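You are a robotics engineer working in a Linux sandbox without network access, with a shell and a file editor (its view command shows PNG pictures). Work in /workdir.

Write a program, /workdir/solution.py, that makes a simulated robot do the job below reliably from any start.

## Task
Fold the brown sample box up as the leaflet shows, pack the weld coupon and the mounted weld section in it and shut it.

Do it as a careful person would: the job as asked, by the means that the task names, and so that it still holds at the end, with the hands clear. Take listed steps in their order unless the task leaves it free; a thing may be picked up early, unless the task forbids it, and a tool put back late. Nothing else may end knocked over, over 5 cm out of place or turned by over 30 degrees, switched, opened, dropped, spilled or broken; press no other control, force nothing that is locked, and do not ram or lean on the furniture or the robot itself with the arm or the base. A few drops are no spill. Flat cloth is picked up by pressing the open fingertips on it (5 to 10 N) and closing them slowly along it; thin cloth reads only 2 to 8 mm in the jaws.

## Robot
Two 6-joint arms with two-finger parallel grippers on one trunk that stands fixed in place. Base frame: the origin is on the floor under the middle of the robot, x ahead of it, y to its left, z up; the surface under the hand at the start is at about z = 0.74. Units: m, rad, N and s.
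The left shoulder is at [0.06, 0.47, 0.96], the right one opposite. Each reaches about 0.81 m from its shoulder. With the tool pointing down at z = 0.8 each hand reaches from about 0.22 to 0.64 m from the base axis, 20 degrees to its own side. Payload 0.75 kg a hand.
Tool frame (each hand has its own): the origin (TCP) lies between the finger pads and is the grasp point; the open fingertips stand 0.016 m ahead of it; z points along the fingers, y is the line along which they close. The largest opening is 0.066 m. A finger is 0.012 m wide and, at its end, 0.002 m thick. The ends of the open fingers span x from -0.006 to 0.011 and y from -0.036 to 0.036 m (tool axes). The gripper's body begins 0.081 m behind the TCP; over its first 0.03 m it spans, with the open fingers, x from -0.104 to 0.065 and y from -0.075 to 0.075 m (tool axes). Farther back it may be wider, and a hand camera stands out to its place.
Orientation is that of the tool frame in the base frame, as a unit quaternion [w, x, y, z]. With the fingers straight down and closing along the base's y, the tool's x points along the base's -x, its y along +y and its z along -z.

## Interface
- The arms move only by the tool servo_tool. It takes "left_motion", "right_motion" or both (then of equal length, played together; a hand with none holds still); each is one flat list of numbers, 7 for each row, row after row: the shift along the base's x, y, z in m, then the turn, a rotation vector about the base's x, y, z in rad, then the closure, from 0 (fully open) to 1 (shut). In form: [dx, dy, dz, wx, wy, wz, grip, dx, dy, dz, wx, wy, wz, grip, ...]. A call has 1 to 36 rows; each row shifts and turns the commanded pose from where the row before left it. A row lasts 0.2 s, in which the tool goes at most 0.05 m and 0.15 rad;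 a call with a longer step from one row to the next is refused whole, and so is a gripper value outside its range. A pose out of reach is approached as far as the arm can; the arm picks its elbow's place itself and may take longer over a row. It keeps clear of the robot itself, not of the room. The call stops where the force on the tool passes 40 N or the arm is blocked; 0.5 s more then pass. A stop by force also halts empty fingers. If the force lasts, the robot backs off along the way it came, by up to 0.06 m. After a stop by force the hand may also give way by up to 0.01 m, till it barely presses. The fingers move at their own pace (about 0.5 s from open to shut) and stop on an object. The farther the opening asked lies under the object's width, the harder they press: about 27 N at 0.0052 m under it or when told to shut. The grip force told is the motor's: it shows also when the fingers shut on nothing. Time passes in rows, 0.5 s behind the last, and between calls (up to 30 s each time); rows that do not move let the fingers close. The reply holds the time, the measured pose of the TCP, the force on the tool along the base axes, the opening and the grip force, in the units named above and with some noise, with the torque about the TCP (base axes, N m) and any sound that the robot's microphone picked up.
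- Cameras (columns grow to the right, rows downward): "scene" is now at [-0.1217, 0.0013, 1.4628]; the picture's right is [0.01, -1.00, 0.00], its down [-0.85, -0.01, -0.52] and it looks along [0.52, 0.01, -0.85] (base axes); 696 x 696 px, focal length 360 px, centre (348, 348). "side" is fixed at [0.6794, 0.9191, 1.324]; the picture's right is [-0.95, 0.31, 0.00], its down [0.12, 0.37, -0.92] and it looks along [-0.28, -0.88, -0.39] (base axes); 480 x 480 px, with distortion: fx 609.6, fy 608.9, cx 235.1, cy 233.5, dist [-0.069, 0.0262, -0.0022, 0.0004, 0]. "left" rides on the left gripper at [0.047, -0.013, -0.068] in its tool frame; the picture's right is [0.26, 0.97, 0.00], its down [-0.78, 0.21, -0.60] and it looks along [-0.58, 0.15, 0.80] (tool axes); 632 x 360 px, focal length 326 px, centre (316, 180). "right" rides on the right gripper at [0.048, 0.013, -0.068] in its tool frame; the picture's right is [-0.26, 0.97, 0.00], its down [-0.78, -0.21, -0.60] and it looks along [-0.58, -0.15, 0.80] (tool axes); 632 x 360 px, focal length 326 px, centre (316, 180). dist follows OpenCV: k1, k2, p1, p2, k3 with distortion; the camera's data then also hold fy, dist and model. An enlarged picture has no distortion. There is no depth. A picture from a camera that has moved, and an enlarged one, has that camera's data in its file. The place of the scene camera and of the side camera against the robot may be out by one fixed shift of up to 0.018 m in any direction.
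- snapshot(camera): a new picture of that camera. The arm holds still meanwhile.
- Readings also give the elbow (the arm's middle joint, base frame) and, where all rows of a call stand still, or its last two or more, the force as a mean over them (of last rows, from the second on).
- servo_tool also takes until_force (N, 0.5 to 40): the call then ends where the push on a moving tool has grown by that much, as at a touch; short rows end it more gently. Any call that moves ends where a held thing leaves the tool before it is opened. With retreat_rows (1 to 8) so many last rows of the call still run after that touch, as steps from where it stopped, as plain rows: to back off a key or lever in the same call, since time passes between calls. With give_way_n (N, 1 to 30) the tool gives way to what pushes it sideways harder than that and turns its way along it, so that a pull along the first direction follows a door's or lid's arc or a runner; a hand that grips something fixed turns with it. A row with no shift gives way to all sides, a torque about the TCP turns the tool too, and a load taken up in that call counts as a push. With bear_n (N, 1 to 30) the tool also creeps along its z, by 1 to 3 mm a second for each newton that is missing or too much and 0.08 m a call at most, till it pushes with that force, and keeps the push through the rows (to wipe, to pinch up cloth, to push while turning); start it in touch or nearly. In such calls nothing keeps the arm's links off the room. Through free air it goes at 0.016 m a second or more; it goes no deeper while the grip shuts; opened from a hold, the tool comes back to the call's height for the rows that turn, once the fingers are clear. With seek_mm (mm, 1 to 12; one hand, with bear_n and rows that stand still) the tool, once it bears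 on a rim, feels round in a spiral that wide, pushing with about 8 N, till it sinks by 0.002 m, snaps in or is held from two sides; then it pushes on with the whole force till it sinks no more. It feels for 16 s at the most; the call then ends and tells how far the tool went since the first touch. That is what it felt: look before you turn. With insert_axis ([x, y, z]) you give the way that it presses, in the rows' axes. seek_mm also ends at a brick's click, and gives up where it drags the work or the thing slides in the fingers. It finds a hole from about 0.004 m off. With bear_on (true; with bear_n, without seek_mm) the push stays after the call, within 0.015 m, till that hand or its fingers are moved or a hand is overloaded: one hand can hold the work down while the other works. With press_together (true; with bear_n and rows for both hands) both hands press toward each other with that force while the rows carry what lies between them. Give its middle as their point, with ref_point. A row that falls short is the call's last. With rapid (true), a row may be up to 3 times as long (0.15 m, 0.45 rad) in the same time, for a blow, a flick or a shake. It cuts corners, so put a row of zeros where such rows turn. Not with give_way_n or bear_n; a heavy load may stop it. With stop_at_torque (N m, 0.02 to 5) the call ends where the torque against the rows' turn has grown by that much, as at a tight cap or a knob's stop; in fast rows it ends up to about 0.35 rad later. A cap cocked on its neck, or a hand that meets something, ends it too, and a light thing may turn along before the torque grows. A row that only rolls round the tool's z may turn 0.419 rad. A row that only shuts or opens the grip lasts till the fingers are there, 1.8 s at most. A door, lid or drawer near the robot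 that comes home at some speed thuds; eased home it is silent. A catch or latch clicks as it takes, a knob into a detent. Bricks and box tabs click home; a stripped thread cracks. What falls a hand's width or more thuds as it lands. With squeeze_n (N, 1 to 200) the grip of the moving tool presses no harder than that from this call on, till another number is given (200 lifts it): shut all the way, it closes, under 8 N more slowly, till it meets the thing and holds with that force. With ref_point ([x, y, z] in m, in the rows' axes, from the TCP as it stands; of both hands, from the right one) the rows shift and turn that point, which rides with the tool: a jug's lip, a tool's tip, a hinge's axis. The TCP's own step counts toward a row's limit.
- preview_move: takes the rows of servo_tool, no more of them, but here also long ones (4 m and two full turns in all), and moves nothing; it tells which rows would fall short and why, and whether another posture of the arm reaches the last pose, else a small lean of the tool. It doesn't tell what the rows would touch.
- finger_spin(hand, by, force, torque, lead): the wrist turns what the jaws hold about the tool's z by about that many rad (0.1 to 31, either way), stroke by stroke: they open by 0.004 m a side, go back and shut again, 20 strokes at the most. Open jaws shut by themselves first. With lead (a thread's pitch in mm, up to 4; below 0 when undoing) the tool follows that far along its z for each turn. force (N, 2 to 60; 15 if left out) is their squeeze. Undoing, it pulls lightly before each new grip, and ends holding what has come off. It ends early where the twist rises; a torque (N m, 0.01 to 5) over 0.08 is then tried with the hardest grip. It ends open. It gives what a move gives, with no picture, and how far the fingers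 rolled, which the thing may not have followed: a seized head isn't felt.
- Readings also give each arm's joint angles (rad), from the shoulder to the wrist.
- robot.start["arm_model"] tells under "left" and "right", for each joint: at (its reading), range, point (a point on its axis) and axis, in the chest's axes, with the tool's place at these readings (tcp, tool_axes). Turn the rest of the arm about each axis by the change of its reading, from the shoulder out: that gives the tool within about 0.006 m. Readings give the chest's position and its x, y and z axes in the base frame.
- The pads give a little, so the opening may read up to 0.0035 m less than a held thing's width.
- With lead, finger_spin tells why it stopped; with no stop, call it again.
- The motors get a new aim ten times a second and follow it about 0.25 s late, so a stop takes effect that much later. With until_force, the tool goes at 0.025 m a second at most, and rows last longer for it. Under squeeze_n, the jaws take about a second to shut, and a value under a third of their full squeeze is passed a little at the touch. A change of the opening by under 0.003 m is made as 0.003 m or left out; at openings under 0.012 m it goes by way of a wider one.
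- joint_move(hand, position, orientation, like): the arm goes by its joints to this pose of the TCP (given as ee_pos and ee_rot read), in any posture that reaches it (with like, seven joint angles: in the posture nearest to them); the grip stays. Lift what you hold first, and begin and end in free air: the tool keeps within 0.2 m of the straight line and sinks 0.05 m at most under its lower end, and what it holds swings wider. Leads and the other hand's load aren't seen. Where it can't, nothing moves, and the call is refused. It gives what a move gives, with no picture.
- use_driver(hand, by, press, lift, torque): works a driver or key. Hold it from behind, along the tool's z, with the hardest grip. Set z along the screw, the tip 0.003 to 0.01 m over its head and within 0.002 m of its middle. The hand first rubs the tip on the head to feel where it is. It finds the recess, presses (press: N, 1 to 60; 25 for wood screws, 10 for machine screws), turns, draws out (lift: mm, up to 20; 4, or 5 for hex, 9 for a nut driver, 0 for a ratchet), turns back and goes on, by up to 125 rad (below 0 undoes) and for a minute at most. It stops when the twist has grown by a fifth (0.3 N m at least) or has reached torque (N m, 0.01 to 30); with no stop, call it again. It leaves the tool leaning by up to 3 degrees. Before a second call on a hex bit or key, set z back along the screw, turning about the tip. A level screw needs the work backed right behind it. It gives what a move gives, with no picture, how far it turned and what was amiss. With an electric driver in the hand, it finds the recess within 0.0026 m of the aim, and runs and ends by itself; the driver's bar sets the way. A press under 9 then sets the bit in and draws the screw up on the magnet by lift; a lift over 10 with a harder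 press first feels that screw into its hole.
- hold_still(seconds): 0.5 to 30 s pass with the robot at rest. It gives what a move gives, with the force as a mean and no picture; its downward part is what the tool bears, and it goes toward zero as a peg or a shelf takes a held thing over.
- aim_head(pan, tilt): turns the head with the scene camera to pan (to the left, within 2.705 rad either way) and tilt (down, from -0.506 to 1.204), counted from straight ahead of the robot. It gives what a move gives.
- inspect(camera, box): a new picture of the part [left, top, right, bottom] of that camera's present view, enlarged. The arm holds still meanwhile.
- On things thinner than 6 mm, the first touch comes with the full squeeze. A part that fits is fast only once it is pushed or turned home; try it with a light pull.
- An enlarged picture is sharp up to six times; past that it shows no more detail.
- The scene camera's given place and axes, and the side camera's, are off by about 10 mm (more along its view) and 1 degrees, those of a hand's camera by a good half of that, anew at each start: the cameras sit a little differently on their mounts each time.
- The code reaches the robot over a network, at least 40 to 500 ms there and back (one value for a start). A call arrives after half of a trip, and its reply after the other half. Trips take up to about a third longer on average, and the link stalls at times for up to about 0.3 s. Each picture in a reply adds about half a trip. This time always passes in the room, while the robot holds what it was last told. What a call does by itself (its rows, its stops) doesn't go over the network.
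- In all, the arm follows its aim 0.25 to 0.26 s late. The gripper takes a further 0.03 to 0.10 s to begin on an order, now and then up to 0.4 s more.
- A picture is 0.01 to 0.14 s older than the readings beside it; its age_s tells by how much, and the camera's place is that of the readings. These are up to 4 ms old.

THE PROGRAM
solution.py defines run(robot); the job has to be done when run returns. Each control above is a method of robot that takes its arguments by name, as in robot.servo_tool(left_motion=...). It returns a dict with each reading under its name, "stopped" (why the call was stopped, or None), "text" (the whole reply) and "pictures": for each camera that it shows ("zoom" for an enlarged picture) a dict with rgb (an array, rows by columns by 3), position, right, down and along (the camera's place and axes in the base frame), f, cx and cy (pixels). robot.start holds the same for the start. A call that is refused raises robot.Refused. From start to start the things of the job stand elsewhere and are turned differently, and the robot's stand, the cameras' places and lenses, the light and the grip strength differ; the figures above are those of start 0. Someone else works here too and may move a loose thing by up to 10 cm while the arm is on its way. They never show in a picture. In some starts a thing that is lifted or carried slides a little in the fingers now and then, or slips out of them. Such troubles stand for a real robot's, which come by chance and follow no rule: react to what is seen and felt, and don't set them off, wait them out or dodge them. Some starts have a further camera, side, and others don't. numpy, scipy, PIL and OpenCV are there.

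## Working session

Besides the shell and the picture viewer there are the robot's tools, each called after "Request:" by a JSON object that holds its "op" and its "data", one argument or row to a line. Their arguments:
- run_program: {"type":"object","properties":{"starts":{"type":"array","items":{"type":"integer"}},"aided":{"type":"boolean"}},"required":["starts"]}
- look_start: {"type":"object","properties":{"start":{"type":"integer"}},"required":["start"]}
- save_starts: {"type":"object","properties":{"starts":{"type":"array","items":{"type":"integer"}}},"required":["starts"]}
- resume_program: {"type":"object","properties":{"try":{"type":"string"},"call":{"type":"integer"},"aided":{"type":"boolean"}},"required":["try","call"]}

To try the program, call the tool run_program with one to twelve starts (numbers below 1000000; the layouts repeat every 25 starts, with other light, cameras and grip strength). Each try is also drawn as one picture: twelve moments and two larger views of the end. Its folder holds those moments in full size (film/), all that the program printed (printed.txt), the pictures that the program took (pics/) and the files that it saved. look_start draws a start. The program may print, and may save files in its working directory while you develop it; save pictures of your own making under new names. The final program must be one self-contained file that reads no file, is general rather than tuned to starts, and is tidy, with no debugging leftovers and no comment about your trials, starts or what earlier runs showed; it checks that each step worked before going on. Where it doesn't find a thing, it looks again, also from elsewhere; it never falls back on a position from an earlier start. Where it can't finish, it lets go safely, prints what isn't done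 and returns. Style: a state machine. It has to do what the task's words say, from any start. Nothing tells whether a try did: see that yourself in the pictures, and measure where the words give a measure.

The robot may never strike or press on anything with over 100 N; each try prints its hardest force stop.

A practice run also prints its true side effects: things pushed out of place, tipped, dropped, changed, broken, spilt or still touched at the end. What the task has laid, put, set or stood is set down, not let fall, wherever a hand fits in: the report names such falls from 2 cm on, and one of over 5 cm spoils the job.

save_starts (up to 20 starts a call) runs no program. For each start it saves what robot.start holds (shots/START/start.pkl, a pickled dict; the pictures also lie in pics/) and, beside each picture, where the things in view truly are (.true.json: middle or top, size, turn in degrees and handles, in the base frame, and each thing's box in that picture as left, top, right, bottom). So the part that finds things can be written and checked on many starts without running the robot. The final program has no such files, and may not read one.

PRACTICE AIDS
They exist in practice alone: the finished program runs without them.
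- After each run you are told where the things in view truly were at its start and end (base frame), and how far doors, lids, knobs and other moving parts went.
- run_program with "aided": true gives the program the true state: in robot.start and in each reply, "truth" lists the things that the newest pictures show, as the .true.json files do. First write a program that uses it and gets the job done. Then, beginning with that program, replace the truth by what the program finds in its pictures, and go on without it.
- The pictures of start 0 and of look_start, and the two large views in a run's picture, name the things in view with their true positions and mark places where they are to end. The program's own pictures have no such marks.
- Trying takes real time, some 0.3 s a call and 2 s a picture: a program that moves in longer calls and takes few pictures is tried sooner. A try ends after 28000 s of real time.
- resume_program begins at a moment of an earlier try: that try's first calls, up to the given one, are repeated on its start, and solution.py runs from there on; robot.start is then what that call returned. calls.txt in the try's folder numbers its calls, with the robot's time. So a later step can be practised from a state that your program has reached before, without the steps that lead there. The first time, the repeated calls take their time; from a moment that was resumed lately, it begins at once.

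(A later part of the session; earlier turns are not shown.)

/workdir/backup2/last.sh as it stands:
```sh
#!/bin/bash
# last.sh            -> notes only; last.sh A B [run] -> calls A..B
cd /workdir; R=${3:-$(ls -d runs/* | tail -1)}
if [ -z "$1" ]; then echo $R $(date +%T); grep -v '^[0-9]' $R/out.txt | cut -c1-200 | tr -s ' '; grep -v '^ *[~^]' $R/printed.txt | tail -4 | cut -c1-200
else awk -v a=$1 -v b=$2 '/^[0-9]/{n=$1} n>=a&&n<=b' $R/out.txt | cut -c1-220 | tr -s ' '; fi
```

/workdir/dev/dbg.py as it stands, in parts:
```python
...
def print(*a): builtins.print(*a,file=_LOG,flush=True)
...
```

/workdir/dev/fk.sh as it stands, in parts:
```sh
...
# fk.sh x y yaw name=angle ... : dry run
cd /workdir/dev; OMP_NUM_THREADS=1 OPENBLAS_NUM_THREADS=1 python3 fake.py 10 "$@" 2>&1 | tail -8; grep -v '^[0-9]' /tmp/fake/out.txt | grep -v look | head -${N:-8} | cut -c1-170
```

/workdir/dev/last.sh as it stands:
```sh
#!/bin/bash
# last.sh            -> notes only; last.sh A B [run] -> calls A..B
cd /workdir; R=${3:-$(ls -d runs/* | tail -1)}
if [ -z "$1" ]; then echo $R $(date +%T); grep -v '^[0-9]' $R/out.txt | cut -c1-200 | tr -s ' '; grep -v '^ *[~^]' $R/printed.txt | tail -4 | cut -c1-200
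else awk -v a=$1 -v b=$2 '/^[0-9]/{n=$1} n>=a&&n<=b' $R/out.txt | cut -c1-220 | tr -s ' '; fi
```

Request:
{"op": "run_program", "data": {
  "starts": [14,2,15,7],
  "aided": true
}}

```text
start 14: the program ran to its end; ended at 1370 s after 730 calls; force stops 1, the hardest at 40 N; side effects: none; picture: runs/048_start14/film.png
truly, at the start (base frame, m): brown sample box middle [0.369, -0.098, 0.741], turned 136.0 degrees; weld coupon middle [0.559, 0.104, 0.749], turned -24.0 degrees; brown sample box inside top [0.367, -0.099, 0.743], turned 136.0 degrees; mounted weld section middle [0.618, 0.179, 0.749], turned 108.0 degrees; brown sample box back wall middle [0.295, -0.174, 0.741], turned to -0.0 degrees (shut 90.0, open 0.0); brown sample box right side middle [0.286, -0.017, 0.741], turned to 0.0 degrees (shut 90.0, open 0.0); brown sample box right back ear middle [0.212, -0.093, 0.741], turned to 0.0 degrees (shut 90.0, open 0.0); brown sample box left side middle [0.451, -0.179, 0.741], turned to 0.0 degrees (shut 90.0, open 0.0); brown sample box left back ear middle [0.378, -0.254, 0.741], turned to 0.0 degrees (shut 90.0, open 0.0); brown sample box front wall middle [0.442, -0.022, 0.741], turned to -0.0 degrees (shut 90.0, open 0.0); brown sample box lid middle [0.225, -0.246, 0.741], turned to 0.0 degrees (shut 90.0, open 0.0); brown sample box wall top middle [0.461, -0.003, 0.741], turned to -0.0 degrees (shut 90.0, open 0.0); brown sample box right front ear middle [0.361, 0.059, 0.741], turned to -0.0 degrees (shut 90.0, open 0.0); brown sample box right lid wing middle [0.147, -0.174, 0.741], turned to 0.0 degrees (shut 90.0, open 0.0); brown sample box left front ear middle [0.526, -0.102, 0.741], turned to -0.0 degrees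 (shut 90.0, open 0.0); brown sample box left lid wing middle [0.298, -0.322, 0.741], turned to 0.0 degrees (shut 90.0, open 0.0)
truly, at the end (base frame, m): brown sample box middle [0.53, -0.066, 0.742], turned 54.0 degrees; weld coupon middle [0.667, 0.313, 0.749], turned -36.0 degrees; brown sample box inside top [0.529, -0.065, 0.744], turned 54.0 degrees; mounted weld section middle [0.618, 0.179, 0.749], turned 108.0 degrees; brown sample box lid flap middle [0.291, 0.106, 0.792], turned to 0.6 degrees (shut 90.0, open 0.0); brown sample box right lid wing middle [0.417, 0.121, 0.782], turned to 94.7 degrees (shut 90.0, open 0.0); brown sample box left side middle [0.476, -0.14, 0.766], turned to 88.6 degrees (shut 90.0, open 0.0)
truly, parts that move: brown sample box back wall turns from 90 (shut) to 0 (open) degrees: -0 at the start, -2.5 to 4.7 on the way, -2.1 at the end; brown sample box right side turns from 90 (shut) to 0 (open) degrees: 0 at the start, -0.1 to 146 on the way, 88.6 at the end; brown sample box right back ear turns from 90 (shut) to 0 (open) degrees: 0 at the start, -27.7 to 150.3 on the way, 86.9 at the end; brown sample box left side turns from 90 (shut) to 0 (open) degrees: 0 at the start, -0.1 to 141.8 on the way, 88.6 at the end; brown sample box left back ear turns from 90 (shut) to 0 (open) degrees: 0 at the start, -16 to 147.4 on the way, 85.2 at the end; brown sample box front wall turns from 90 (shut) to 0 (open) degrees: -0 at the start, -0 to 91.1 on the way, 89.6 at the end; brown sample box lid turns from 90 (shut) to 0 (open) degrees: 0 at the start, 0 to 57.2 on the way, 18.7 at the end; brown sample box wall top turns from 90 (shut) to 0 (open) degrees: -0 at the start, -0 to 96.8 on the way, 77 at the end

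start 2: the program ran to its end; ended at 929 s after 543 calls; force stops 2, the hardest at 50 N; side effects: none; picture: runs/048_start2/film.png
truly, at the start (base frame, m): brown sample box middle [0.444, -0.081, 0.741], turned -162.0 degrees; weld coupon middle [0.51, 0.349, 0.749], turned -161.0 degrees; brown sample box inside top [0.445, -0.083, 0.743], turned -162.0 degrees; mounted weld section middle [0.578, 0.233, 0.749], turned -120.0 degrees; brown sample box right side middle [0.334, -0.117, 0.741], turned to 0.0 degrees (shut 90.0, open 0.0); brown sample box right front ear middle [0.301, -0.014, 0.741], turned to -0.0 degrees (shut 90.0, open 0.0); brown sample box right back ear middle [0.367, -0.217, 0.741], turned to 0.0 degrees (shut 90.0, open 0.0); brown sample box front wall middle [0.412, 0.02, 0.741], turned to -0.0 degrees (shut 90.0, open 0.0); brown sample box back wall middle [0.477, -0.182, 0.741], turned to -0.0 degrees (shut 90.0, open 0.0); brown sample box wall top middle [0.403, 0.046, 0.741], turned to -0.0 degrees (shut 90.0, open 0.0); brown sample box inner wall middle [0.395, 0.071, 0.741], turned to 0.0 degrees (shut 90.0, open 0.0); brown sample box right lid wing middle [0.409, -0.313, 0.741], turned to 0.0 degrees (shut 90.0, open 0.0); brown sample box left side middle [0.554, -0.045, 0.741], turned to 0.0 degrees (shut 90.0, open 0.0); brown sample box lid middle [0.508, -0.277, 0.741], turned to 0.0 degrees (shut 90.0, open 0.0); brown sample box left front ear middle [0.521, 0.057, 0.741], turned to -0.0 degrees (shut 90.0, open 0.0); brown sample box left back ear middle [0.587, -0.145, 0.741], turned to 0.0 degrees (shut 90.0, open 0.0)
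truly, at the end (base frame, m): brown sample box middle [0.436, -0.062, 0.741], turned 154.0 degrees; weld coupon middle [0.51, 0.349, 0.749], turned -161.0 degrees; brown sample box inside top [0.435, -0.064, 0.743], turned 154.0 degrees; mounted weld section middle [0.495, 0.242, 0.749], turned -126.0 degrees; brown sample box lid flap middle [0.305, -0.326, 0.793], turned to 0.8 degrees (shut 90.0, open 0.0); brown sample box lid middle [0.345, -0.244, 0.764], turned to 17.3 degrees (shut 90.0, open 0.0); brown sample box left lid wing middle [0.439, -0.293, 0.765], turned to 0.2 degrees (shut 90.0, open 0.0); brown sample box right lid wing middle [0.25, -0.199, 0.765], turned to 0.2 degrees (shut 90.0, open 0.0); brown sample box left back ear middle [0.478, -0.2, 0.765], turned to -12.7 degrees (shut 90.0, open 0.0); brown sample box back wall middle [0.389, -0.157, 0.741], turned to -0.0 degrees (shut 90.0, open 0.0); brown sample box right back ear middle [0.3, -0.111, 0.765], turned to -16.5 degrees (shut 90.0, open 0.0)
truly, parts that move: brown sample box right side turns from 90 (shut) to 0 (open) degrees: 0 at the start, 0 to 148.2 on the way, 88.1 at the end; brown sample box right front ear turns from 90 (shut) to 0 (open) degrees: -0 at the start, -34.7 to 158.5 on the way, 89.6 at the end; brown sample box right back ear turns from 90 (shut) to 0 (open) degrees: 0 at the start, -34.7 to 0.2 on the way, -16.5 at the end; brown sample box front wall turns from 90 (shut) to 0 (open) degrees: -0 at the start, -0.1 to 90.7 on the way, 50.8 at the end; brown sample box back wall turns from 90 (shut) to 0 (open) degrees: -0 at the start, -2.7 to 6.3 on the way, -0 at the end; brown sample box wall top turns from 90 (shut) to 0 (open) degrees: -0 at the start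, -0.2 to 104.3 on the way, 31.6 at the end; brown sample box inner wall turns from 90 (shut) to 0 (open) degrees: 0 at the start, -1 to 16.8 on the way, 3.3 at the end; brown sample box right lid wing turns from 90 (shut) to 0 (open) degrees: 0 at the start, 0 to 0.3 on the way, 0.2 at the end

start 15: the program ran to its end; ended at 325 s after 168 calls; force stops 0; side effects: none; picture: runs/048_start15/film.png
truly, at the start (base frame, m): brown sample box middle [0.339, -0.08, 0.741], turned -36.0 degrees; weld coupon middle [0.518, 0.421, 0.749], turned 169.0 degrees; brown sample box inside top [0.34, -0.078, 0.743], turned -36.0 degrees; mounted weld section middle [0.35, 0.33, 0.749], turned 161.0 degrees; brown sample box left side middle [0.245, -0.012, 0.741], turned to 0.0 degrees (shut 90.0, open 0.0); brown sample box left lid wing middle [0.376, 0.152, 0.741], turned to 0.0 degrees (shut 90.0, open 0.0); brown sample box lid flap middle [0.516, 0.165, 0.741], turned to 0.0 degrees (shut 90.0, open 0.0); brown sample box left back ear middle [0.307, 0.073, 0.741], turned to 0.0 degrees (shut 90.0, open 0.0); brown sample box left front ear middle [0.182, -0.099, 0.741], turned to -0.0 degrees (shut 90.0, open 0.0); brown sample box back wall middle [0.401, 0.006, 0.741], turned to -0.0 degrees (shut 90.0, open 0.0); brown sample box front wall middle [0.276, -0.165, 0.741], turned to -0.0 degrees (shut 90.0, open 0.0); brown sample box wall top middle [0.26, -0.187, 0.741], turned to -0.0 degrees (shut 90.0, open 0.0); brown sample box lid middle [0.46, 0.087, 0.741], turned to 0.0 degrees (shut 90.0, open 0.0); brown sample box inner wall middle [0.245, -0.209, 0.741], turned to 0.0 degrees (shut 90.0, open 0.0); brown sample box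 right side middle [0.432, -0.148, 0.741], turned to 0.0 degrees (shut 90.0, open 0.0); brown sample box right back ear middle [0.494, -0.062, 0.741], turned to 0.0 degrees (shut 90.0, open 0.0)
truly, at the end (base frame, m): brown sample box middle [0.452, -0.008, 0.742], turned -2.0 degrees; weld coupon middle [0.518, 0.421, 0.749], turned 169.0 degrees; brown sample box inside top [0.452, -0.006, 0.744], turned -2.0 degrees; mounted weld section middle [0.35, 0.33, 0.749], turned 161.0 degrees; brown sample box lid flap middle [0.463, 0.284, 0.799], turned to 1.1 degrees (shut 90.0, open 0.0); brown sample box left lid wing middle [0.354, 0.201, 0.768], turned to 0.0 degrees (shut 90.0, open 0.0); brown sample box lid middle [0.46, 0.194, 0.767], turned to 20.5 degrees (shut 90.0, open 0.0); brown sample box inner wall middle [0.445, -0.168, 0.742], turned to -0.0 degrees (shut 90.0, open 0.0); brown sample box left front ear middle [0.332, -0.11, 0.742], turned to 0.4 degrees (shut 90.0, open 0.0); brown sample box left back ear middle [0.34, 0.102, 0.744], turned to 1.3 degrees (shut 90.0, open 0.0); brown sample box wall top middle [0.446, -0.141, 0.742], turned to 0.4 degrees (shut 90.0, open 0.0)
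truly, parts that move: brown sample box left side turns from 90 (shut) to 0 (open) degrees: 0 at the start, 0 to 1.4 on the way, 1.3 at the end; brown sample box left lid wing turns from 90 (shut) to 0 (open) degrees: 0 at the start, 0 to 0 on the way, 0 at the end; brown sample box lid flap turns from 90 (shut) to 0 (open) degrees: 0 at the start, 0 to 3.1 on the way, 1.1 at the end; brown sample box left back ear turns from 90 (shut) to 0 (open) degrees: 0 at the start, 0 to 1.4 on the way, 1.3 at the end; brown sample box left front ear turns from 90 (shut) to 0 (open) degrees: -0 at the start, -0 to 0.4 on the way, 0.4 at the end; brown sample box back wall turns from 90 (shut) to 0 (open) degrees: -0 at the start, -2.7 to 1.4 on the way, -1.3 at the end; brown sample box front wall turns from 90 (shut) to 0 (open) degrees: -0 at the start, -0 to 0.2 on the way, 0.1 at the end; brown sample box wall top turns from 90 (shut) to 0 (open) degrees: -0 at the start, -0 to 0.4 on the way, 0.4 at the end

start 7: the program ran to its end; ended at 1281 s after 649 calls; force stops 2, the hardest at 44 N; side effects: none; picture: runs/048_start7/film.png
truly, at the start (base frame, m): brown sample box middle [0.488, 0.043, 0.741], turned 161.0 degrees; weld coupon middle [0.312, 0.314, 0.749], turned -59.0 degrees; brown sample box inside top [0.487, 0.041, 0.743], turned 161.0 degrees; mounted weld section middle [0.579, 0.288, 0.749], turned 57.0 degrees; brown sample box right back ear middle [0.344, -0.018, 0.741], turned to 0.0 degrees (shut 90.0, open 0.0); brown sample box right lid wing middle [0.319, -0.12, 0.741], turned to 0.0 degrees (shut 90.0, open 0.0); brown sample box back wall middle [0.453, -0.057, 0.741], turned to -0.0 degrees (shut 90.0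, open 0.0); brown sample box right side middle [0.379, 0.081, 0.741], turned to 0.0 degrees (shut 90.0, open 0.0); brown sample box lid middle [0.42, -0.152, 0.741], turned to 0.0 degrees (shut 90.0, open 0.0); brown sample box right front ear middle [0.414, 0.182, 0.741], turned to -0.0 degrees (shut 90.0, open 0.0); brown sample box inner wall middle [0.541, 0.194, 0.741], turned to 0.0 degrees (shut 90.0, open 0.0); brown sample box lid flap middle [0.388, -0.243, 0.741], turned to 0.0 degrees (shut 90.0, open 0.0); brown sample box left back ear middle [0.562, -0.095, 0.741], turned to 0.0 degrees (shut 90.0, open 0.0); brown sample box wall top middle [0.532, 0.168, 0.741], turned to -0.0 degrees (shut 90.0, open 0.0); brown sample box left lid wing middle [0.518, -0.19, 0.741], turned to 0.0 degrees (shut 90.0, open 0.0); brown sample box front wall middle [0.523, 0.142, 0.741], turned to -0.0 degrees (shut 90.0, open 0.0)
truly, at the end (base frame, m): brown sample box middle [0.52, 0.006, 0.742], turned 70.0 degrees; weld coupon middle [0.312, 0.314, 0.749], turned -59.0 degrees; brown sample box inside top [0.518, 0.006, 0.744], turned 70.0 degrees; mounted weld section middle [0.579, 0.288, 0.749], turned 57.0 degrees; brown sample box right lid wing middle [0.362, 0.175, 0.766], turned to 1.2 degrees (shut 90.0, open 0.0); brown sample box lid flap middle [0.243, 0.106, 0.795], turned to 0.7 degrees (shut 90.0, open 0.0); brown sample box lid middle [0.329, 0.075, 0.765], turned to 19.4 degrees (shut 90.0, open 0.0)
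truly, parts that move: brown sample box right back ear turns from 90 (shut) to 0 (open) degrees: 0 at the start, -24.6 to 146.1 on the way, 84.6 at the end; brown sample box right lid wing turns from 90 (shut) to 0 (open) degrees: 0 at the start, 0 to 2.4 on the way, 1.2 at the end; brown sample box back wall turns from 90 (shut) to 0 (open) degrees: -0 at the start, -2.5 to 3.1 on the way, -2.1 at the end; brown sample box right side turns from 90 (shut) to 0 (open) degrees: 0 at the start, 0 to 145 on the way, 88.6 at the end; brown sample box lid turns from 90 (shut) to 0 (open) degrees: 0 at the start, 0 to 57.6 on the way, 19.4 at the end; brown sample box right front ear turns from 90 (shut) to 0 (open) degrees: -0 at the start, -24.6 to 154.2 on the way, 89.6 at the end; brown sample box inner wall turns from 90 (shut) to 0 (open) degrees: 0 at the start, 0 to 109.9 on the way, 101.2 at the end; brown sample box lid flap turns from 90 (shut) to 0 (open) degrees: 0 at the start, -0.1 to 4.7 on the way, 0.7 at the end
```

```bash
cd /workdir/dev; cat > sum.py <<'E'
"""sum.py RUNPREFIX [n]: one line per job"""
import sys,glob,re
for R in sorted(glob.glob(f'/workdir/runs/{sys.argv[1]}*')):
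    print('==',R[14:]); line=''
    for l in open(R+'/out.txt'):
        if l[0].isdigit(): continue
        l=l.strip()
        if l.startswith('do '):
            if line: print(line)
            w=l.split(' |')[0]; w=re.sub(r' [lr] dir.*','',w); w=re.sub(r' cpu=\d+| move the box','',w); line=w[3:].replace('right ','R').replace('left ','L')
        elif l.startswith('look'): line+=' => '+' '.join(l.split()[2:])
        else: line+=' !'+l[:150]
    print(line)
E
python3 sum.py 048 | cut -c1-230
```

```text
== 048_start14
 !calibrated 64 (367,-95,136) (369,-98,136) [[-1.0, 0.0, 0.24], [-0.72, 0.7, 0.17], [0.7, 0.72, -0.78]] [[[0.76, -0.08], [0.49, -0.41]]] => box=(369,-98,136.0,0) !item mounted weld section (614,185,108) 0 !item weld coupon (556,10
66 t=119 Drag 3.4 (367,-95,136) ->(347,-5,196) => box=(376,-17,162.0,0) !item weld coupon (559,119,324) 0 (556,109,336)
81 t=155 Drag 0.6 (373,-13,162) ->(347,-5,196) !move the box: stopped in row 11 (right hand): the force on the tool passed its limit at 40 N (the readings are from after the stop); the commanded pos => box=(376,-13,173.0,0)
97 t=185 Drag 0.6 (374,-9,174) ->(347,-5,196) => box=(371,-4,-173.0,0)
113 t=216 Drag 0.6 (368,-0,187) ->(347,-5,196) => box=(365,-2,-169.0,0)
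128 t=246 Drag 0.6 (363,2,191) ->(347,-5,196) => box=(359,-5,-167.0,0)
143 t=276 RaiseLid lid 0.2 (357,-2,193)  => lid=22.1 fl=1.2 box=(358,-3,-167.0,0)
175 t=327 Drag 3.2 (356,0,194) ->(416,-90,174) => box=(416,-86,180.0,0)
190 t=354 Drag 1.3 (415,-82,180) ->(496,-120,144) => Rbe=1.3 Lbe=1.3 box=(488,-122,153.0,0)
205 t=382 Drag 1.0 (487,-118,153) ->(496,-120,144) => lid=23.5 box=(498,-124,148.0,0)
220 t=406 FoldOver Rside 1.0 (496,-119,148)  => Rs=86.8 Rbe=-12.7 Ls=1.3 lid=19.8 Rfe=-12.7 box=(500,-124,148.0,0)
256 t=473 Transfer weld coupon 1.1 (498,-119,148)  => 
273 t=507 Carry 0.0 (498,-119,148) ->(398,31,218) => box=(403,26,-143.0,0)
284 t=532 FoldOver Lside 1.4 (401,30,217)  => Ls=84.1 Lbe=-4.9 Lfe=-4.9 box=(401,24,-143.0,0)
320 t=603 FoldEar Lfront ear 0.6 (398,28,217)  => Lfe=88.4 box=(400,23,-142.0,0)
340 t=643 Carry 0.0 (397,27,218) ->(437,27,158) => bw=-1.2 Rs=85.8 lid=21.2 box=(441,23,158.0,0)
351 t=664 FoldEar Rfront ear 0.8 (438,27,159)  => bw=-0.0 Rs=87.1 Rfe=89.5 box=(441,24,158.0,0)
369 t=701 FoldOver front wall 0.5 (438,28,159)  => fw=45.4 lid=20.2 wt=1.3 iw=1.3 box=(440,22,159.0,0)
405 t=759 RollFront inner wall 0.4 (437,26,159)  => Rs=89.7 Ls=89.2 fw=89.6 wt=75.2 Lfe=89.6 iw=103.6 box=(443,18,157.0,0)
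430 t=808 FoldEar Lback ear 1.6 (441,22,157)  => Lbe=85.8 lid=21.2 wt=76.2 box=(444,19,155.0,0)
449 t=849 Carry 0.2 (441,23,156) ->(481,23,36) => bw=-1.2 Rs=88.5 iw=102.5 box=(484,23,35.0,0)
460 t=877 FoldEar Rback ear 0.8 (481,28,36)  => bw=-0.0 Rbe=87.5 box=(481,21,36.0,0)
479 t=916 Carry 0.0 (479,25,36) ->(539,-65,56) => bw=-1.3 box=(539,-69,56.0,0)
490 t=943 FoldOver Rwing 0.8 (537,-64,56)  => lid=19.1 Rw=95.0 Lw=1.4 box=(537,-71,55.0,0)
525 t=1010 FoldOver Lwing 1.3 (535,-66,55)  => box=(536,-70,55.0,0)
558 t=1068 FoldOver Lwing 1.3 (534,-65,55)  => box=(535,-68,55.0,0)
591 t=1127 FoldOver Lwing 1.3 (533,-63,55)  => box=(533,-67,55.0,0)
626 t=1188 FoldOver Lwing 1.3 (531,-62,55)  => box=(532,-67,55.0,0)
660 t=1247 FoldOver Lwing 1.4 (530,-62,55)  => box=(531,-67,54.0,0)
695 t=1308 FoldOver Lwing 1.4 (529,-62,55)  => box=(530,-66,54.0,0) !cannot go on: 'left wing' has been tried 6 times !not done: fold the left wing, fold the flap, fold the back wall, pack the mounted weld section, pack the weld c
== 048_start15
 !calibrated 65 (343,-78,324) (339,-80,324) [[-1.0, 0.0, 0.24]] [[[0.66, 0.28], [0.67, -0.14]]] => box=(339,-80,-36.0,0) !item mounted weld section (355,332,161) 0 !item weld coupon (523,423,169) 0
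67 t=131 RaiseLid lid 0.5 (343,-78,324)  => fl=1.2 lid=22.4 box=(340,-79,-36.0,0)
98 t=184 Drag 1.3 (344,-77,324) ->(384,-107,334) => box=(375,-103,-31.0,0)
113 t=210 FoldOver Rside 1.1 (379,-101,329)  => Ls=1.3 Lbe=1.3 lid=20.3 Rs=87.1 Rbe=-13.1 Rfe=-13.1 box=(372,-99,-32.0,0)
154 t=284 Carry 2.0 (376,-97,328) ->(456,-7,358) => bw=-1.3 Rs=85.4 box=(452,-8,-2.0,0) !cannot go on: the hands cannot reach the box for 'left side' !not done: fold the left side, fold the right front ear, fold the left front ear
== 048_start2
 !calibrated 63 (441,-76,198) (444,-81,198) [[-1.0, 0.0, 0.24], [-0.01, 1.0, -0.53], [1.0, 0.03, -0.95]] [[[0.65, 0.07], [0.68, -0.35]]] => box=(444,-81,-162.0,0) !item mounted weld section (572,239,240) 0 !item weld coupon (503,3
65 t=113 Drag 0.0 (441,-76,198) ->(361,14,198) => box=(384,-8,-162.0,0)
82 t=153 RaiseLid lid 0.5 (381,-4,199)  !lid: the lid's edge slipped off the fingertip => lid=2.1 box=(384,-7,-162.0,0)
108 t=190 RaiseLid lid 0.4 (380,-3,199)  !lid: the lid's edge slipped off the fingertip => bw=4.8 lid=14.0 Lfe=1.3 fl=1.3 box=(372,21,-162.0,0)
136 t=229 FoldOver Lside 2.2 (368,26,198)  => bw=-0.0 box=(360,15,-160.0,0)
174 t=296 Drag 0.9 (356,19,201) ->(496,-71,181) !move the box: stopped in row 12 (left hand): the force on the tool passed its limit at 40 N (the readings are from after the stop); the commanded pose => lid=16.9 box=(408,-2,-163.0
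190 t=331 Drag 0.4 (404,3,198) ->(496,-71,181) => lid=15.2 box=(500,-67,-178.0,0)
207 t=362 FoldOver Rside 1.3 (497,-62,182)  => Rs=88.0 Rfe=-16.9 Rbe=-16.9 Ls=1.3 box=(501,-70,-179.0,0)
244 t=424 Carry 0.0 (497,-64,182) ->(377,-34,212) => Rs=85.3 bw=-1.0 box=(379,-37,-150.0,0)
255 t=445 FoldOver Lside 1.2 (375,-32,211)  => bw=-0.0 Ls=86.8 Lfe=-13.0 Lbe=-13.0 box=(377,-39,-149.0,0)
295 t=515 FoldEar Lfront ear 0.7 (374,-35,211)  => Lfe=88.6 box=(376,-38,-148.0,0)
313 t=551 Carry 0.0 (372,-34,212) ->(452,-4,152) => box=(459,-8,152.0,0)
324 t=573 FoldEar Rfront ear 0.7 (455,-3,152)  => Rs=86.8 Rfe=92.3 box=(455,-8,153.0,0)
344 t=612 FoldOver front wall 1.9 (451,-3,153)  => fw=45.5 wt=1.4 iw=1.4 box=(455,-9,153.0,0)
382 t=668 RollFront inner wall 0.6 (452,-4,153)  !inner wall: stopped in row 4 (left hand): the force on the tool passed its limit at 50 N (the readings are from after the stop); the commanded pose is => Rs=88.3 Rfe=89.3 fw=50.6 w
407 t=706 RollFront inner wall 0.7 (442,-42,153)  => wt=32.5 iw=3.4 lid=16.5 box=(448,-51,152.0,0)
433 t=749 RollFront inner wall 0.7 (445,-46,152)  => box=(444,-56,152.0,0)
460 t=793 RollFront inner wall 0.7 (440,-51,152)  => box=(440,-58,153.0,0)
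488 t=840 RollFront inner wall 0.7 (436,-54,153)  => box=(438,-60,154.0,0)
513 t=882 RollFront inner wall 0.7 (435,-55,154)  => box=(436,-62,154.0,0) !cannot go on: 'inner wall' has been tried 6 times !not done: fold the inner wall, fold the right back ear, fold the left back ear, fold the right wing, fo
== 048_start7
 !calibrated 65 (485,46,161) (488,43,161) [[-1.0, 0.0, 0.24], [1.0, 0.08, -0.93], [0.0, 1.0, -0.64], [0.0, -1.0, -0.63]] [[[0.69, 0.3], [0.65, -0.12]]] => box=(488,43,161.0,0) !item mounted weld section (575,291,57) 0 !item weld c
67 t=138 RaiseLid lid 0.2 (485,46,161)  => lid=5.5 box=(487,44,161.0,0)
98 t=199 RaiseLid lid 0.2 (484,47,161)  => lid=23.3 fl=1.3 box=(485,46,161.0,0)
126 t=249 FoldOver Rside 2.7 (483,49,161)  => Rbe=-11.0 Rs=86.1 lid=21.3 Rfe=-11.0 Ls=1.4 box=(486,43,160.0,0)
163 t=323 Carry 0.0 (483,46,160) ->(363,46,210) => box=(367,44,-149.0,0)
174 t=346 FoldOver Lside 1.1 (364,47,211)  => Rs=85.1 lid=20.1 Lbe=-13.8 Ls=87.4 Lfe=-13.9 box=(366,43,-150.0,0)
210 t=420 FoldEar Lfront ear 0.5 (363,45,211)  => Lfe=90.4 box=(365,43,-149.0,0)
228 t=459 Carry 0.0 (362,45,211) ->(442,45,161) => bw=-1.3 Rs=83.5 lid=21.1 box=(443,43,162.0,0)
238 t=481 FoldEar Rfront ear 0.8 (441,46,162)  => bw=-0.0 Rs=86.4 Rfe=90.0 box=(443,44,162.0,0)
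257 t=521 FoldOver front wall 1.3 (441,46,162)  !front wall: stopped in row 2 (right hand): the force on the tool passed its limit at 44 N (the readings are from after the stop); the commanded pose i => lid=24.3 iw=1.1 box=(441,43
284 t=564 FoldOver front wall 1.0 (439,45,163)  => lid=20.5 wt=1.3 fw=44.5 box=(439,39,163.0,0)
321 t=627 RollFront inner wall 0.4 (437,42,163)  => Rs=89.6 lid=22.2 iw=102.3 wt=76.6 fw=89.6 Ls=89.8 box=(443,34,160.0,0)
348 t=676 Carry 0.0 (440,37,160) ->(400,-23,170) => bw=-1.0 box=(404,-25,171.0,0)
359 t=700 FoldEar Lback ear 0.5 (402,-22,171)  => bw=-0.0 Rs=88.6 Lbe=87.0 wt=77.6 Ls=88.5 box=(405,-26,170.0,0)
379 t=750 Carry 0.8 (402,-23,170) ->(422,37,10) => bw=-1.3 box=(424,38,10.0,0)
390 t=785 FoldEar Rback ear 0.5 (421,41,11)  => Rbe=85.1 bw=-0.0 box=(425,37,12.0,0)
411 t=836 Carry 0.2 (422,40,12) ->(522,10,72) => bw=-1.4 box=(522,6,72.0,0)
421 t=862 FoldOver Lwing 0.7 (520,9,72)  => Rw=1.4 lid=19.6 Lw=95.8 box=(523,8,72.0,0)
455 t=926 FoldOver Rwing 0.9 (520,11,72)  => 
488 t=988 FoldOver Rwing 0.9 (520,11,72)  => box=(522,8,72.0,0)
521 t=1049 FoldOver Rwing 0.9 (519,10,72)  => box=(520,6,71.0,0)
555 t=1112 FoldOver Rwing 1.0 (517,9,71)  => iw=101.3 box=(519,6,71.0,0)
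589 t=1175 FoldOver Rwing 1.1 (517,9,71)  !right wing: stopped in row 3 (right hand): the force on the tool passed its limit at 41 N (the readings are from after the stop); the commanded pose i => box=(519,6,70.0,0)
612 t=1212 FoldOver Rwing 1.1 (516,9,71)  => box=(520,6,70.0,0) !cannot go on: 'right wing' has been tried 6 times !not done: fold the right wing, fold the flap, fold the back wall, pack the mounted weld section, pack the weld cou
```

```bash
cd /workdir/dev; ./last.sh 421 488 runs/048_start7 | cut -c1-170; cat /tmp/p2.txt | sed -E 's/C[0-9]\([^)]*\)/c/g' | cut -c1-250
```

```text
422 travel r[-138 179 102] e[1 -2 2] F[-2 0 1] | l[31 200 134] e[1 -1 3] F[1 4 0] 
424 perform l[30 201 34] e[0 0 2] F[0 -1 2] 
425 settle l[30 201 32] e[0 0 0] F[0 -1 2] 
426 touch r[-140 181 10] e[-1 0 3] F[-3 1 3] 
427 settle r[-138 181 7] e[1 0 -1] F[-2 1 2] 
428 touch r[-138 181 3] e[1 0 1] F[-5 2 7] lid=20.7 
429 touch r[-136 180 3] e[3 -1 4] F[-7 2 10] 
430 perform r[-113 181 4] e[1 0 0] F[-4 1 2] 
431 perform r[-114 181 2] e[0 0 0] F[-9 1 15] 
432 touch l[30 207 9] e[0 1 -1] F[2 4 3] lid=14.9 box=(520,11,72.0,11) 
433 settle l[30 205 10] e[0 -1 -1] F[1 1 2] box=(520,10,72.0,11) 
434 touch l[28 204 7] e[-2 -2 3] F[2 4 4] Rw=2.4 Lw=2.1 box=(519,11,72.0,13) 
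435 touch l[28 203 6] e[-2 -3 5] F[4 6 10] Lw=6.5 box=(519,10,72.0,13) 
436 touch l[28 203 5] e[-2 -3 7] F[5 8 15] Lw=11.1 box=(519,9,72.0,13) 
437 press l[28 203 4] e[-2 -3 -1] F[-4 -5 26] Lw=14.8 
438 sweep r[-108 180 11] e[4 -1 1] F[-4 -1 -8] Lw=29.2 
439 sweep r[-106 181 18] e[2 -1 -1] F[-1 -1 -11] Lw=40.7 
440 sweep r[-101 181 24] e[-1 -1 -2] F[-6 -1 -7] Lw=56.8 
441 sweep r[-92 181 28] e[-2 -1 0] F[-8 1 0] Lw=79.3 
442 sweep r[-80 181 29] e[0 -1 1] F[-9 1 4] Lw=104.2 
443 sweep r[-69 181 24] e[1 0 1] F[-7 1 7] Lw=129.8 
444 sweep r[-65 182 14] e[-1 1 -1] F[-2 0 8] Lw=155.2 
445 settle r[-63 182 12] e[0 0 -3] F[-3 0 5] Lw=160.2 
446 settle r[-63 182 12] e[0 1 -3] F[-2 -1 4] 
447 settle r[-64 182 12] e[-1 1 -3] F[-1 -1 3] 
448 sweep 
449 sweep r[-98 183 30] e[0 2 3] F[5 -2 -4] Lw=95.8 
450 let_go r[-118 183 31] e[0 0 1] F[5 -2 -4] bw=-2.5 
451 let_go l[28 197 46] e[0 -1 2] F[0 0 -4] Rw=1.4 lid=19.6 box=(523,8,72.0,0) 
452 leave r[-118 183 121] e[0 0 1] F[1 0 -3] | l[28 197 123] e[0 -1 3] F[0 -1 -2] 
453 travel r[-517 91 276] e[-2 -1 2] F[2 -4 1] | l[314 365 276] e[1 -2 2] F[0 -4 1] 
 look 455 Rw=1.4 lid=19.6 Lw=95.8 box=(523,8,72.0,0)
 do 455 t=926 cpu=45 FoldOver right wing 0.9 (520,11,72) l dir180 tilt50 q[-20 43 99 -64 58 44] | r dir-30 tilt15 q[65 47 72 -8 47 118] |
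456 travel l[139 148 101] e[1 -3 2] F[1 5 1] | r[-29 204 126] e[1 2 2] F[-6 1 0] 
458 perform r[-30 204 26] e[0 2 2] F[0 0 3] lid=17.5 box=(524,8,72.0,0) 
459 settle r[-30 204 26] e[0 2 1] F[-1 0 2] 
460 touch l[139 151 10] e[0 0 3] F[1 5 2] 
461 settle l[139 150 7] e[0 -1 0] F[0 5 2] 
462 touch l[139 150 1] e[0 0 0] F[1 5 5] 
463 touch l[139 150 1] e[0 -1 3] F[3 9 9] 
464 perform l[114 150 4] e[0 -1 1] F[1 3 -1] 
465 perform l[115 149 1] e[1 -2 0] F[2 4 10] 
466 touch r[-31 206 8] e[-1 0 2] F[1 0 2] lid=14.8 box=(521,9,72.0,9) 
467 settle r[-32 206 5] e[-2 0 -2] F[-2 0 2] box=(520,9,72.0,12) 
468 touch r[-30 205 3] e[0 -1 2] F[-7 1 6] box=(519,9,72.0,13) 
469 touch r[-28 205 3] e[2 -1 5] F[-9 1 8] 
470 press r[-28 205 3] e[2 -1 0] F[3 -1 32] 
471 sweep l[99 150 18] e[-14 -1 9] F[0 -5 -4] 
472 sweep l[101 155 20] e[-7 3 2] F[0 -5 -4] 
473 sweep l[93 156 22] e[-7 5 -3] F[0 -3 -4] 
474 sweep l[86 155 26] e[-4 3 -2] F[0 1 -3] 
475 sweep l[79 154 22] e[0 3 -5] F[1 5 1] 
476 sweep l[76 153 17] e[6 1 -5] F[1 4 2] 
477 sweep l[74 151 9] e[11 -1 -5] F[2 5 2] 
478 settle l[56 153 14] e[-7 2 0] F[0 3 2] 
479 settle l[61 150 15] e[-2 -1 1] F[0 1 1] 
480 settle l[62 150 15] e[-2 -1 1] F[0 1 2] 
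481 sweep 
482 sweep l[102 148 30] e[4 -4 5] F[-1 -2 -1] 
483 let_go l[122 148 32] e[0 0 2] F[0 -5 -4] 
484 let_go r[-27 201 40] e[1 0 2] F[1 0 -3] lid=19.5 box=(523,8,72.0,0) 
485 leave l[122 146 123] e[0 -2 3] F[0 0 -3] | r[-27 201 121] e[1 0 1] F[1 0 -3] 
486 travel l[346 369 277] e[0 -2 3] F[0 -3 2] | r[-489 109 274] e[0 -1 0] F[1 -2 1] 
 look 488 
 do 488 t=988 cpu=46 FoldOver right wing 0.9 (520,11,72) l dir180 tilt50 q[-20 43 99 -64 59 44] | r dir-30 tilt15 q[65 47 72 -8 47 119] |
9 443s D4(32,-12,182) D2(31,-9,232) D3(30,-9,244) lid:2.0 D6(36,-18,275) D1(41,-18,284) Ls:1.5 PARK-cou:2.4 c Rs:1.9 Rfe:0.4 c Lfe:0.8 fw:0.9 roll:0.4 c Rbe:1.0 c Lbe:0.5 c Lw:0.6 c flap:0.8 c Rw:0.8 c bw:2.9 c STUCK endless
17 14s D2(42,-0,166) lid:0.3 PARK-sec:4.9 D4(47,-12,146) Rs:1.3 STUCK the hands cannot reach the box for 'left side'
20 42s D4(38,1,180) lid:0.2 D4(46,-11,149) D1(48,-11,138) Rs:0.9 PARK-sec:2.4 c c Ls:2.9 c Lfe:0.8 c Rfe:0.4 fw:0.8 roll:0.4 c Rbe:1.0 c Lbe:0.5 c flap:0.7 Lw:1.4 c Rw:0.8 c bw:3.1 sec:1.5 c cou:0.0 c shut:0.0
6 112s D0(37,3,193) lid:0.2 D0(46,-4,145) Rs:1.4 PARK-sec:0.2 c Ls:1.1 Lfe:0.4 c Rfe:0.8 fw:1.0 roll:0.4 c Lbe:0.5 c c Rbe:0.5 c Rw:0.6 flap:1.7 c Lw:0.8 c bw:2.9 c sec:0.2 cou:3.9 c shut:0.0
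11 26s lid:0.2 D0(49,0,176) Rs:1.9 c Ls:2.0 Lfe:0.5 c Rfe:0.8 fw:1.1 roll:0.7 Lbe:1.8 c c Rbe:0.5 c Lw:0.6 Rw:1.7 c flap:0.9 bw:3.1 sec:0.4 cou:0.3 shut:1.4
12 44s lid:0.8 D1(33,-2,264) D1(39,-5,322) Rs:1.2 c Ls:1.4 Lfe:0.7 c Rfe:0.8 fw:0.8 roll:0.7 c Lbe:0.5 c Rbe:1.7 c flap:0.7 c Lw:0.6 c Rw:0.8 c bw:3.1 sec:2.0 cou:0.4 c shut:0.0
13 15s lid:1.0 D1(39,-12,239) Ls:0.9 c STUCK the hands cannot reach the box for 'right side'
14 63s D3(35,-1,194) lid:0.2 D3(42,-10,176) D1(49,-13,145) Rs:1.0 PARK-cou:0.5 c Ls:1.2 Lfe:0.5 c Rfe:0.8 fw:0.8 roll:0.4 c Lbe:0.5 c Rbe:1.7 c flap:0.7 Lw:1.8 c Rw:0.8 c bw:2.9 c sec:0.9 cou:0.3 c shut:0.0
15 55s lid:0.5 D1(37,-11,334) Rs:1.1 c c Ls:1.6 Lfe:0.9 c Rfe:0.4 fw:0.7 roll:0.4 c Rbe:0.5 c Lbe:1.7 c flap:0.7 c Lw:0.7 Rw:1.5 c bw:2.9 c sec:0.2 cou:0.0 shut:0.0
16 20s D0(41,1,199) lid:0.6 D3(41,-12,239) Ls:0.9 c STUCK the hands cannot reach the box for 'right side'
18 71s D0(40,1,172) lid:0.2 D2(48,-9,143) Rs:1.1 c Ls:1.4 Lfe:1.7 c Rfe:0.4 c fw:0.5 roll:0.4 c Rbe:0.8 c Lbe:1.7 c flap:0.8 c Lw:1.2 c Rw:0.8 c bw:2.9 c sec:0.2 c cou:0.2 shut:0.0
19 36s D1(34,-1,204) lid:0.2 D4(48,-10,173) Rs:2.9 c Ls:2.4 Lfe:0.6 c Rfe:0.8 fw:1.1 roll:0.7 Lbe:0.8 c Rbe:1.7 c Rw:0.7 Lw:2.0 c flap:1.0 bw:3.2 sec:0.2 cou:0.2 shut:0.0
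21 24s lid:0.4 Ls:3.7 c c PARK-sec:0.2 STUCK the hands cannot reach the box for 'right side'
22 38s D1(35,4,179) lid:0.2 PARK-cou:2.0 PARK-sec:0.6 D0(38,16,197) Ls:2.0 c STUCK the hands cannot reach the box for 'right side'
23 42s lid:0.2 D1(49,-6,174) Rs:1.9 c Ls:2.6 Lfe:0.7 c Rfe:0.8 fw:1.1 roll:0.8 Lbe:0.7 c Rbe:1.7 c flap:0.7 c Rw:0.6 c Lw:1.2 c bw:2.9 sec:0.9 cou:0.0 shut:0.0
24 50s D0(42,-1,173) lid:0.5 D2(50,-10,142) Rs:0.9 c Ls:1.4 Lfe:1.8 c Rfe:0.4 c fw:0.5 c roll:0.4 c Lbe:0.5 c Rbe:1.7 c Lw:0.6 Rw:1.2 c flap:1.0 c bw:3.1 sec:0.6 c cou:0.0 shut:0.1
```

```bash
cd /workdir/dev; ./last.sh 66 110 runs/048_start14 | grep -v "touch\|settle\|travel\|leave" | cut -c1-210; ./last.sh 65 80 runs/048_start2 | grep -v "settle\|travel\|leave" | cut -c1-200; ./last.sh 174 189 runs/048_start2 | grep -v "touch\|settle\|travel\|leave" | cut -c1-200
```

```text
74 perform l[-4 -41 3] e[-4 -1 -1] F[-4 1 12] | r[-1 104 4] e[-1 -2 0] F[-1 2 15] 
75 perform l[112 -77 3] e[1 -2 0] F[-7 3 7] | r[-20 0 4] e[-6 0 0] F[-1 12 18] box=(376,-17,162.0,0) 
76 perform l[112 -78 3] e[1 -3 0] F[-4 2 8] | r[-20 0 4] e[-6 0 0] F[-2 9 15] 
77 let_go l[112 -78 20] e[0 0 -3] F[-4 1 -4] | r[-20 -2 23] e[-1 -2 -1] F[-1 -7 -4] 
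 look 81 box=(376,-17,162.0,0)
 item weld coupon (559,119,324) 0 (556,109,336)
 do 81 t=155 cpu=13 Drag move the box 0.6 (373,-13,162) ->(347,-5,196) l dir0 tilt0 q[-53 55 60 0 65 -81] | r dir0 tilt0 q[47 27 116 0 36 -70] |
89 perform l[0 -41 3] e[0 -1 0] F[7 -4 19] | r[0 199 2] e[0 -1 0] F[-2 -3 16] 
90 perform l[30 -43 6] e[-20 -9 3] F[6 -4 1] | r[-49 186 2] e[34 21 1] F[-3 -3 0] box=(377,-12,174.0,0) stopped in row 11 (right hand): the force on the tool passed its limit at 40 N (the readings are from afte
move the box: stopped in row 11 (right hand): the force on the tool passed its limit at 40 N (the readings are from after the stop); the commanded pose is now the measured one
91 give_up l[30 -43 6] e[-1 0 0] F[4 -4 1] | r[-49 186 2] e[0 0 0] F[-2 -4 1] box=(376,-12,174.0,0) 
92 let_go l[30 -44 19] e[1 -2 -7] F[0 0 -3] | r[-46 189 19] e[3 3 -3] F[0 1 -4] box=(376,-13,173.0,0) 
95 home l[-44 -432 268] e[-1 -2 -6] F[0 0 0] | r[196 377 272] e[3 0 -2] F[-1 0 2] 
 look 97 box=(376,-13,173.0,0)
 do 97 t=185 cpu=14 Drag move the box 0.6 (374,-9,174) ->(347,-5,196) l dir0 tilt0 q[-54 52 65 0 63 132] | r dir0 tilt0 q[42 30 111 0 40 -86] |
106 perform l[0 -39 2] e[0 1 0] F[1 -3 18] | r[1 199 2] e[1 -1 0] F[1 1 16] 
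107 perform l[36 -44 3] e[-6 -6 0] F[-8 4 8] | r[-43 182 2] e[5 -1 0] F[10 5 15] box=(371,-4,-174.0,0) 
108 perform l[37 -43 3] e[-5 -6 0] F[-7 1 9] | r[-45 182 2] e[3 -1 0] F[9 4 15] box=(371,-4,-173.0,0) 
109 let_go l[37 -41 23] e[0 2 0] F[-1 3 -3] | r[-44 182 22] e[1 0 0] F[0 1 -4] 
69 touch l[1 -159 11] e[1 -1 0] F[1 1 1] | r[-1 201 9] e[-1 1 -1] F[2 -1 2] 
71 touch l[1 -160 3] e[1 -2 -2] F[3 -5 2] | r[-3 199 7] e[-3 -1 2] F[-1 0 2] 
72 touch l[1 -159 2] e[1 -1 0] F[2 -7 6] | r[-2 199 4] e[-2 -1 2] F[0 -1 2] box=(445,-82,-162.0,0) 
73 touch l[0 -157 2] e[0 1 3] F[3 -5 10] | r[-3 199 2] e[-3 -1 3] F[0 0 7] box=(446,-83,-162.0,0) 
74 touch r[-3 199 2] e[-3 -1 6] F[4 1 9] 
75 perform l[0 -157 2] e[0 1 0] F[1 1 17] | r[-3 199 2] e[-3 -1 0] F[-2 0 15] 
76 perform l[49 -269 3] e[1 -1 1] F[-2 9 5] | r[44 90 2] e[-1 2 0] F[4 5 16] box=(384,-8,-162.0,0) 
77 perform l[49 -269 3] e[1 -1 1] F[-1 7 8] | r[44 90 2] e[-1 2 0] F[3 5 14] 
78 let_go l[49 -269 21] e[0 -1 -1] F[0 -1 -5] | r[43 90 20] e[0 0 -2] F[-1 -1 -3] 
 look 82 box=(384,-8,-162.0,0)
 do 82 t=153 cpu=12 RaiseLid lid 0.5 (381,-4,199) r dir-90 tilt12 q[19 38 94 16 49 -10] | l dir90 tilt30 q[-56 61 53 -13 38 -126] |
182 perform l[0 -159 2] e[0 -1 0] F[2 -6 28] | r[0 106 2] e[0 0 0] F[3 1 13] 
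183 perform l[-48 -128 3] e[106 -112 1] F[-2 4 4] | r[-34 136 6] e[28 -98 4] F[5 4 2] lid=16.9 box=(408,-2,-163.0,0) stopped in row 12 (left hand): the force on the tool passed its limit at 40 N (the 
move the box: stopped in row 12 (left hand): the force on the tool passed its limit at 40 N (the readings are from after the stop); the commanded pose is now the measured one
184 give_up l[-48 -128 3] e[0 0 0] F[-1 3 -1] | r[-34 135 6] e[0 -1 0] F[6 2 1] 
185 let_go l[-47 -129 21] e[1 -1 -2] F[0 2 -3] | r[-33 135 19] e[1 0 -7] F[-2 0 -4] 
188 home r[238 346 269] e[3 0 -5] F[0 0 2] 
 look 190 lid=16.9 box=(408,-2,-163.0,0)
 do 190 t=331 cpu=20 Drag move the box 0.4 (404,3,198) ->(496,-71,181) l dir180 tilt20 q[-56 33 107 32 39 -98] | r dir0 tilt0 q[45 50 70 0 60 -108] |
```

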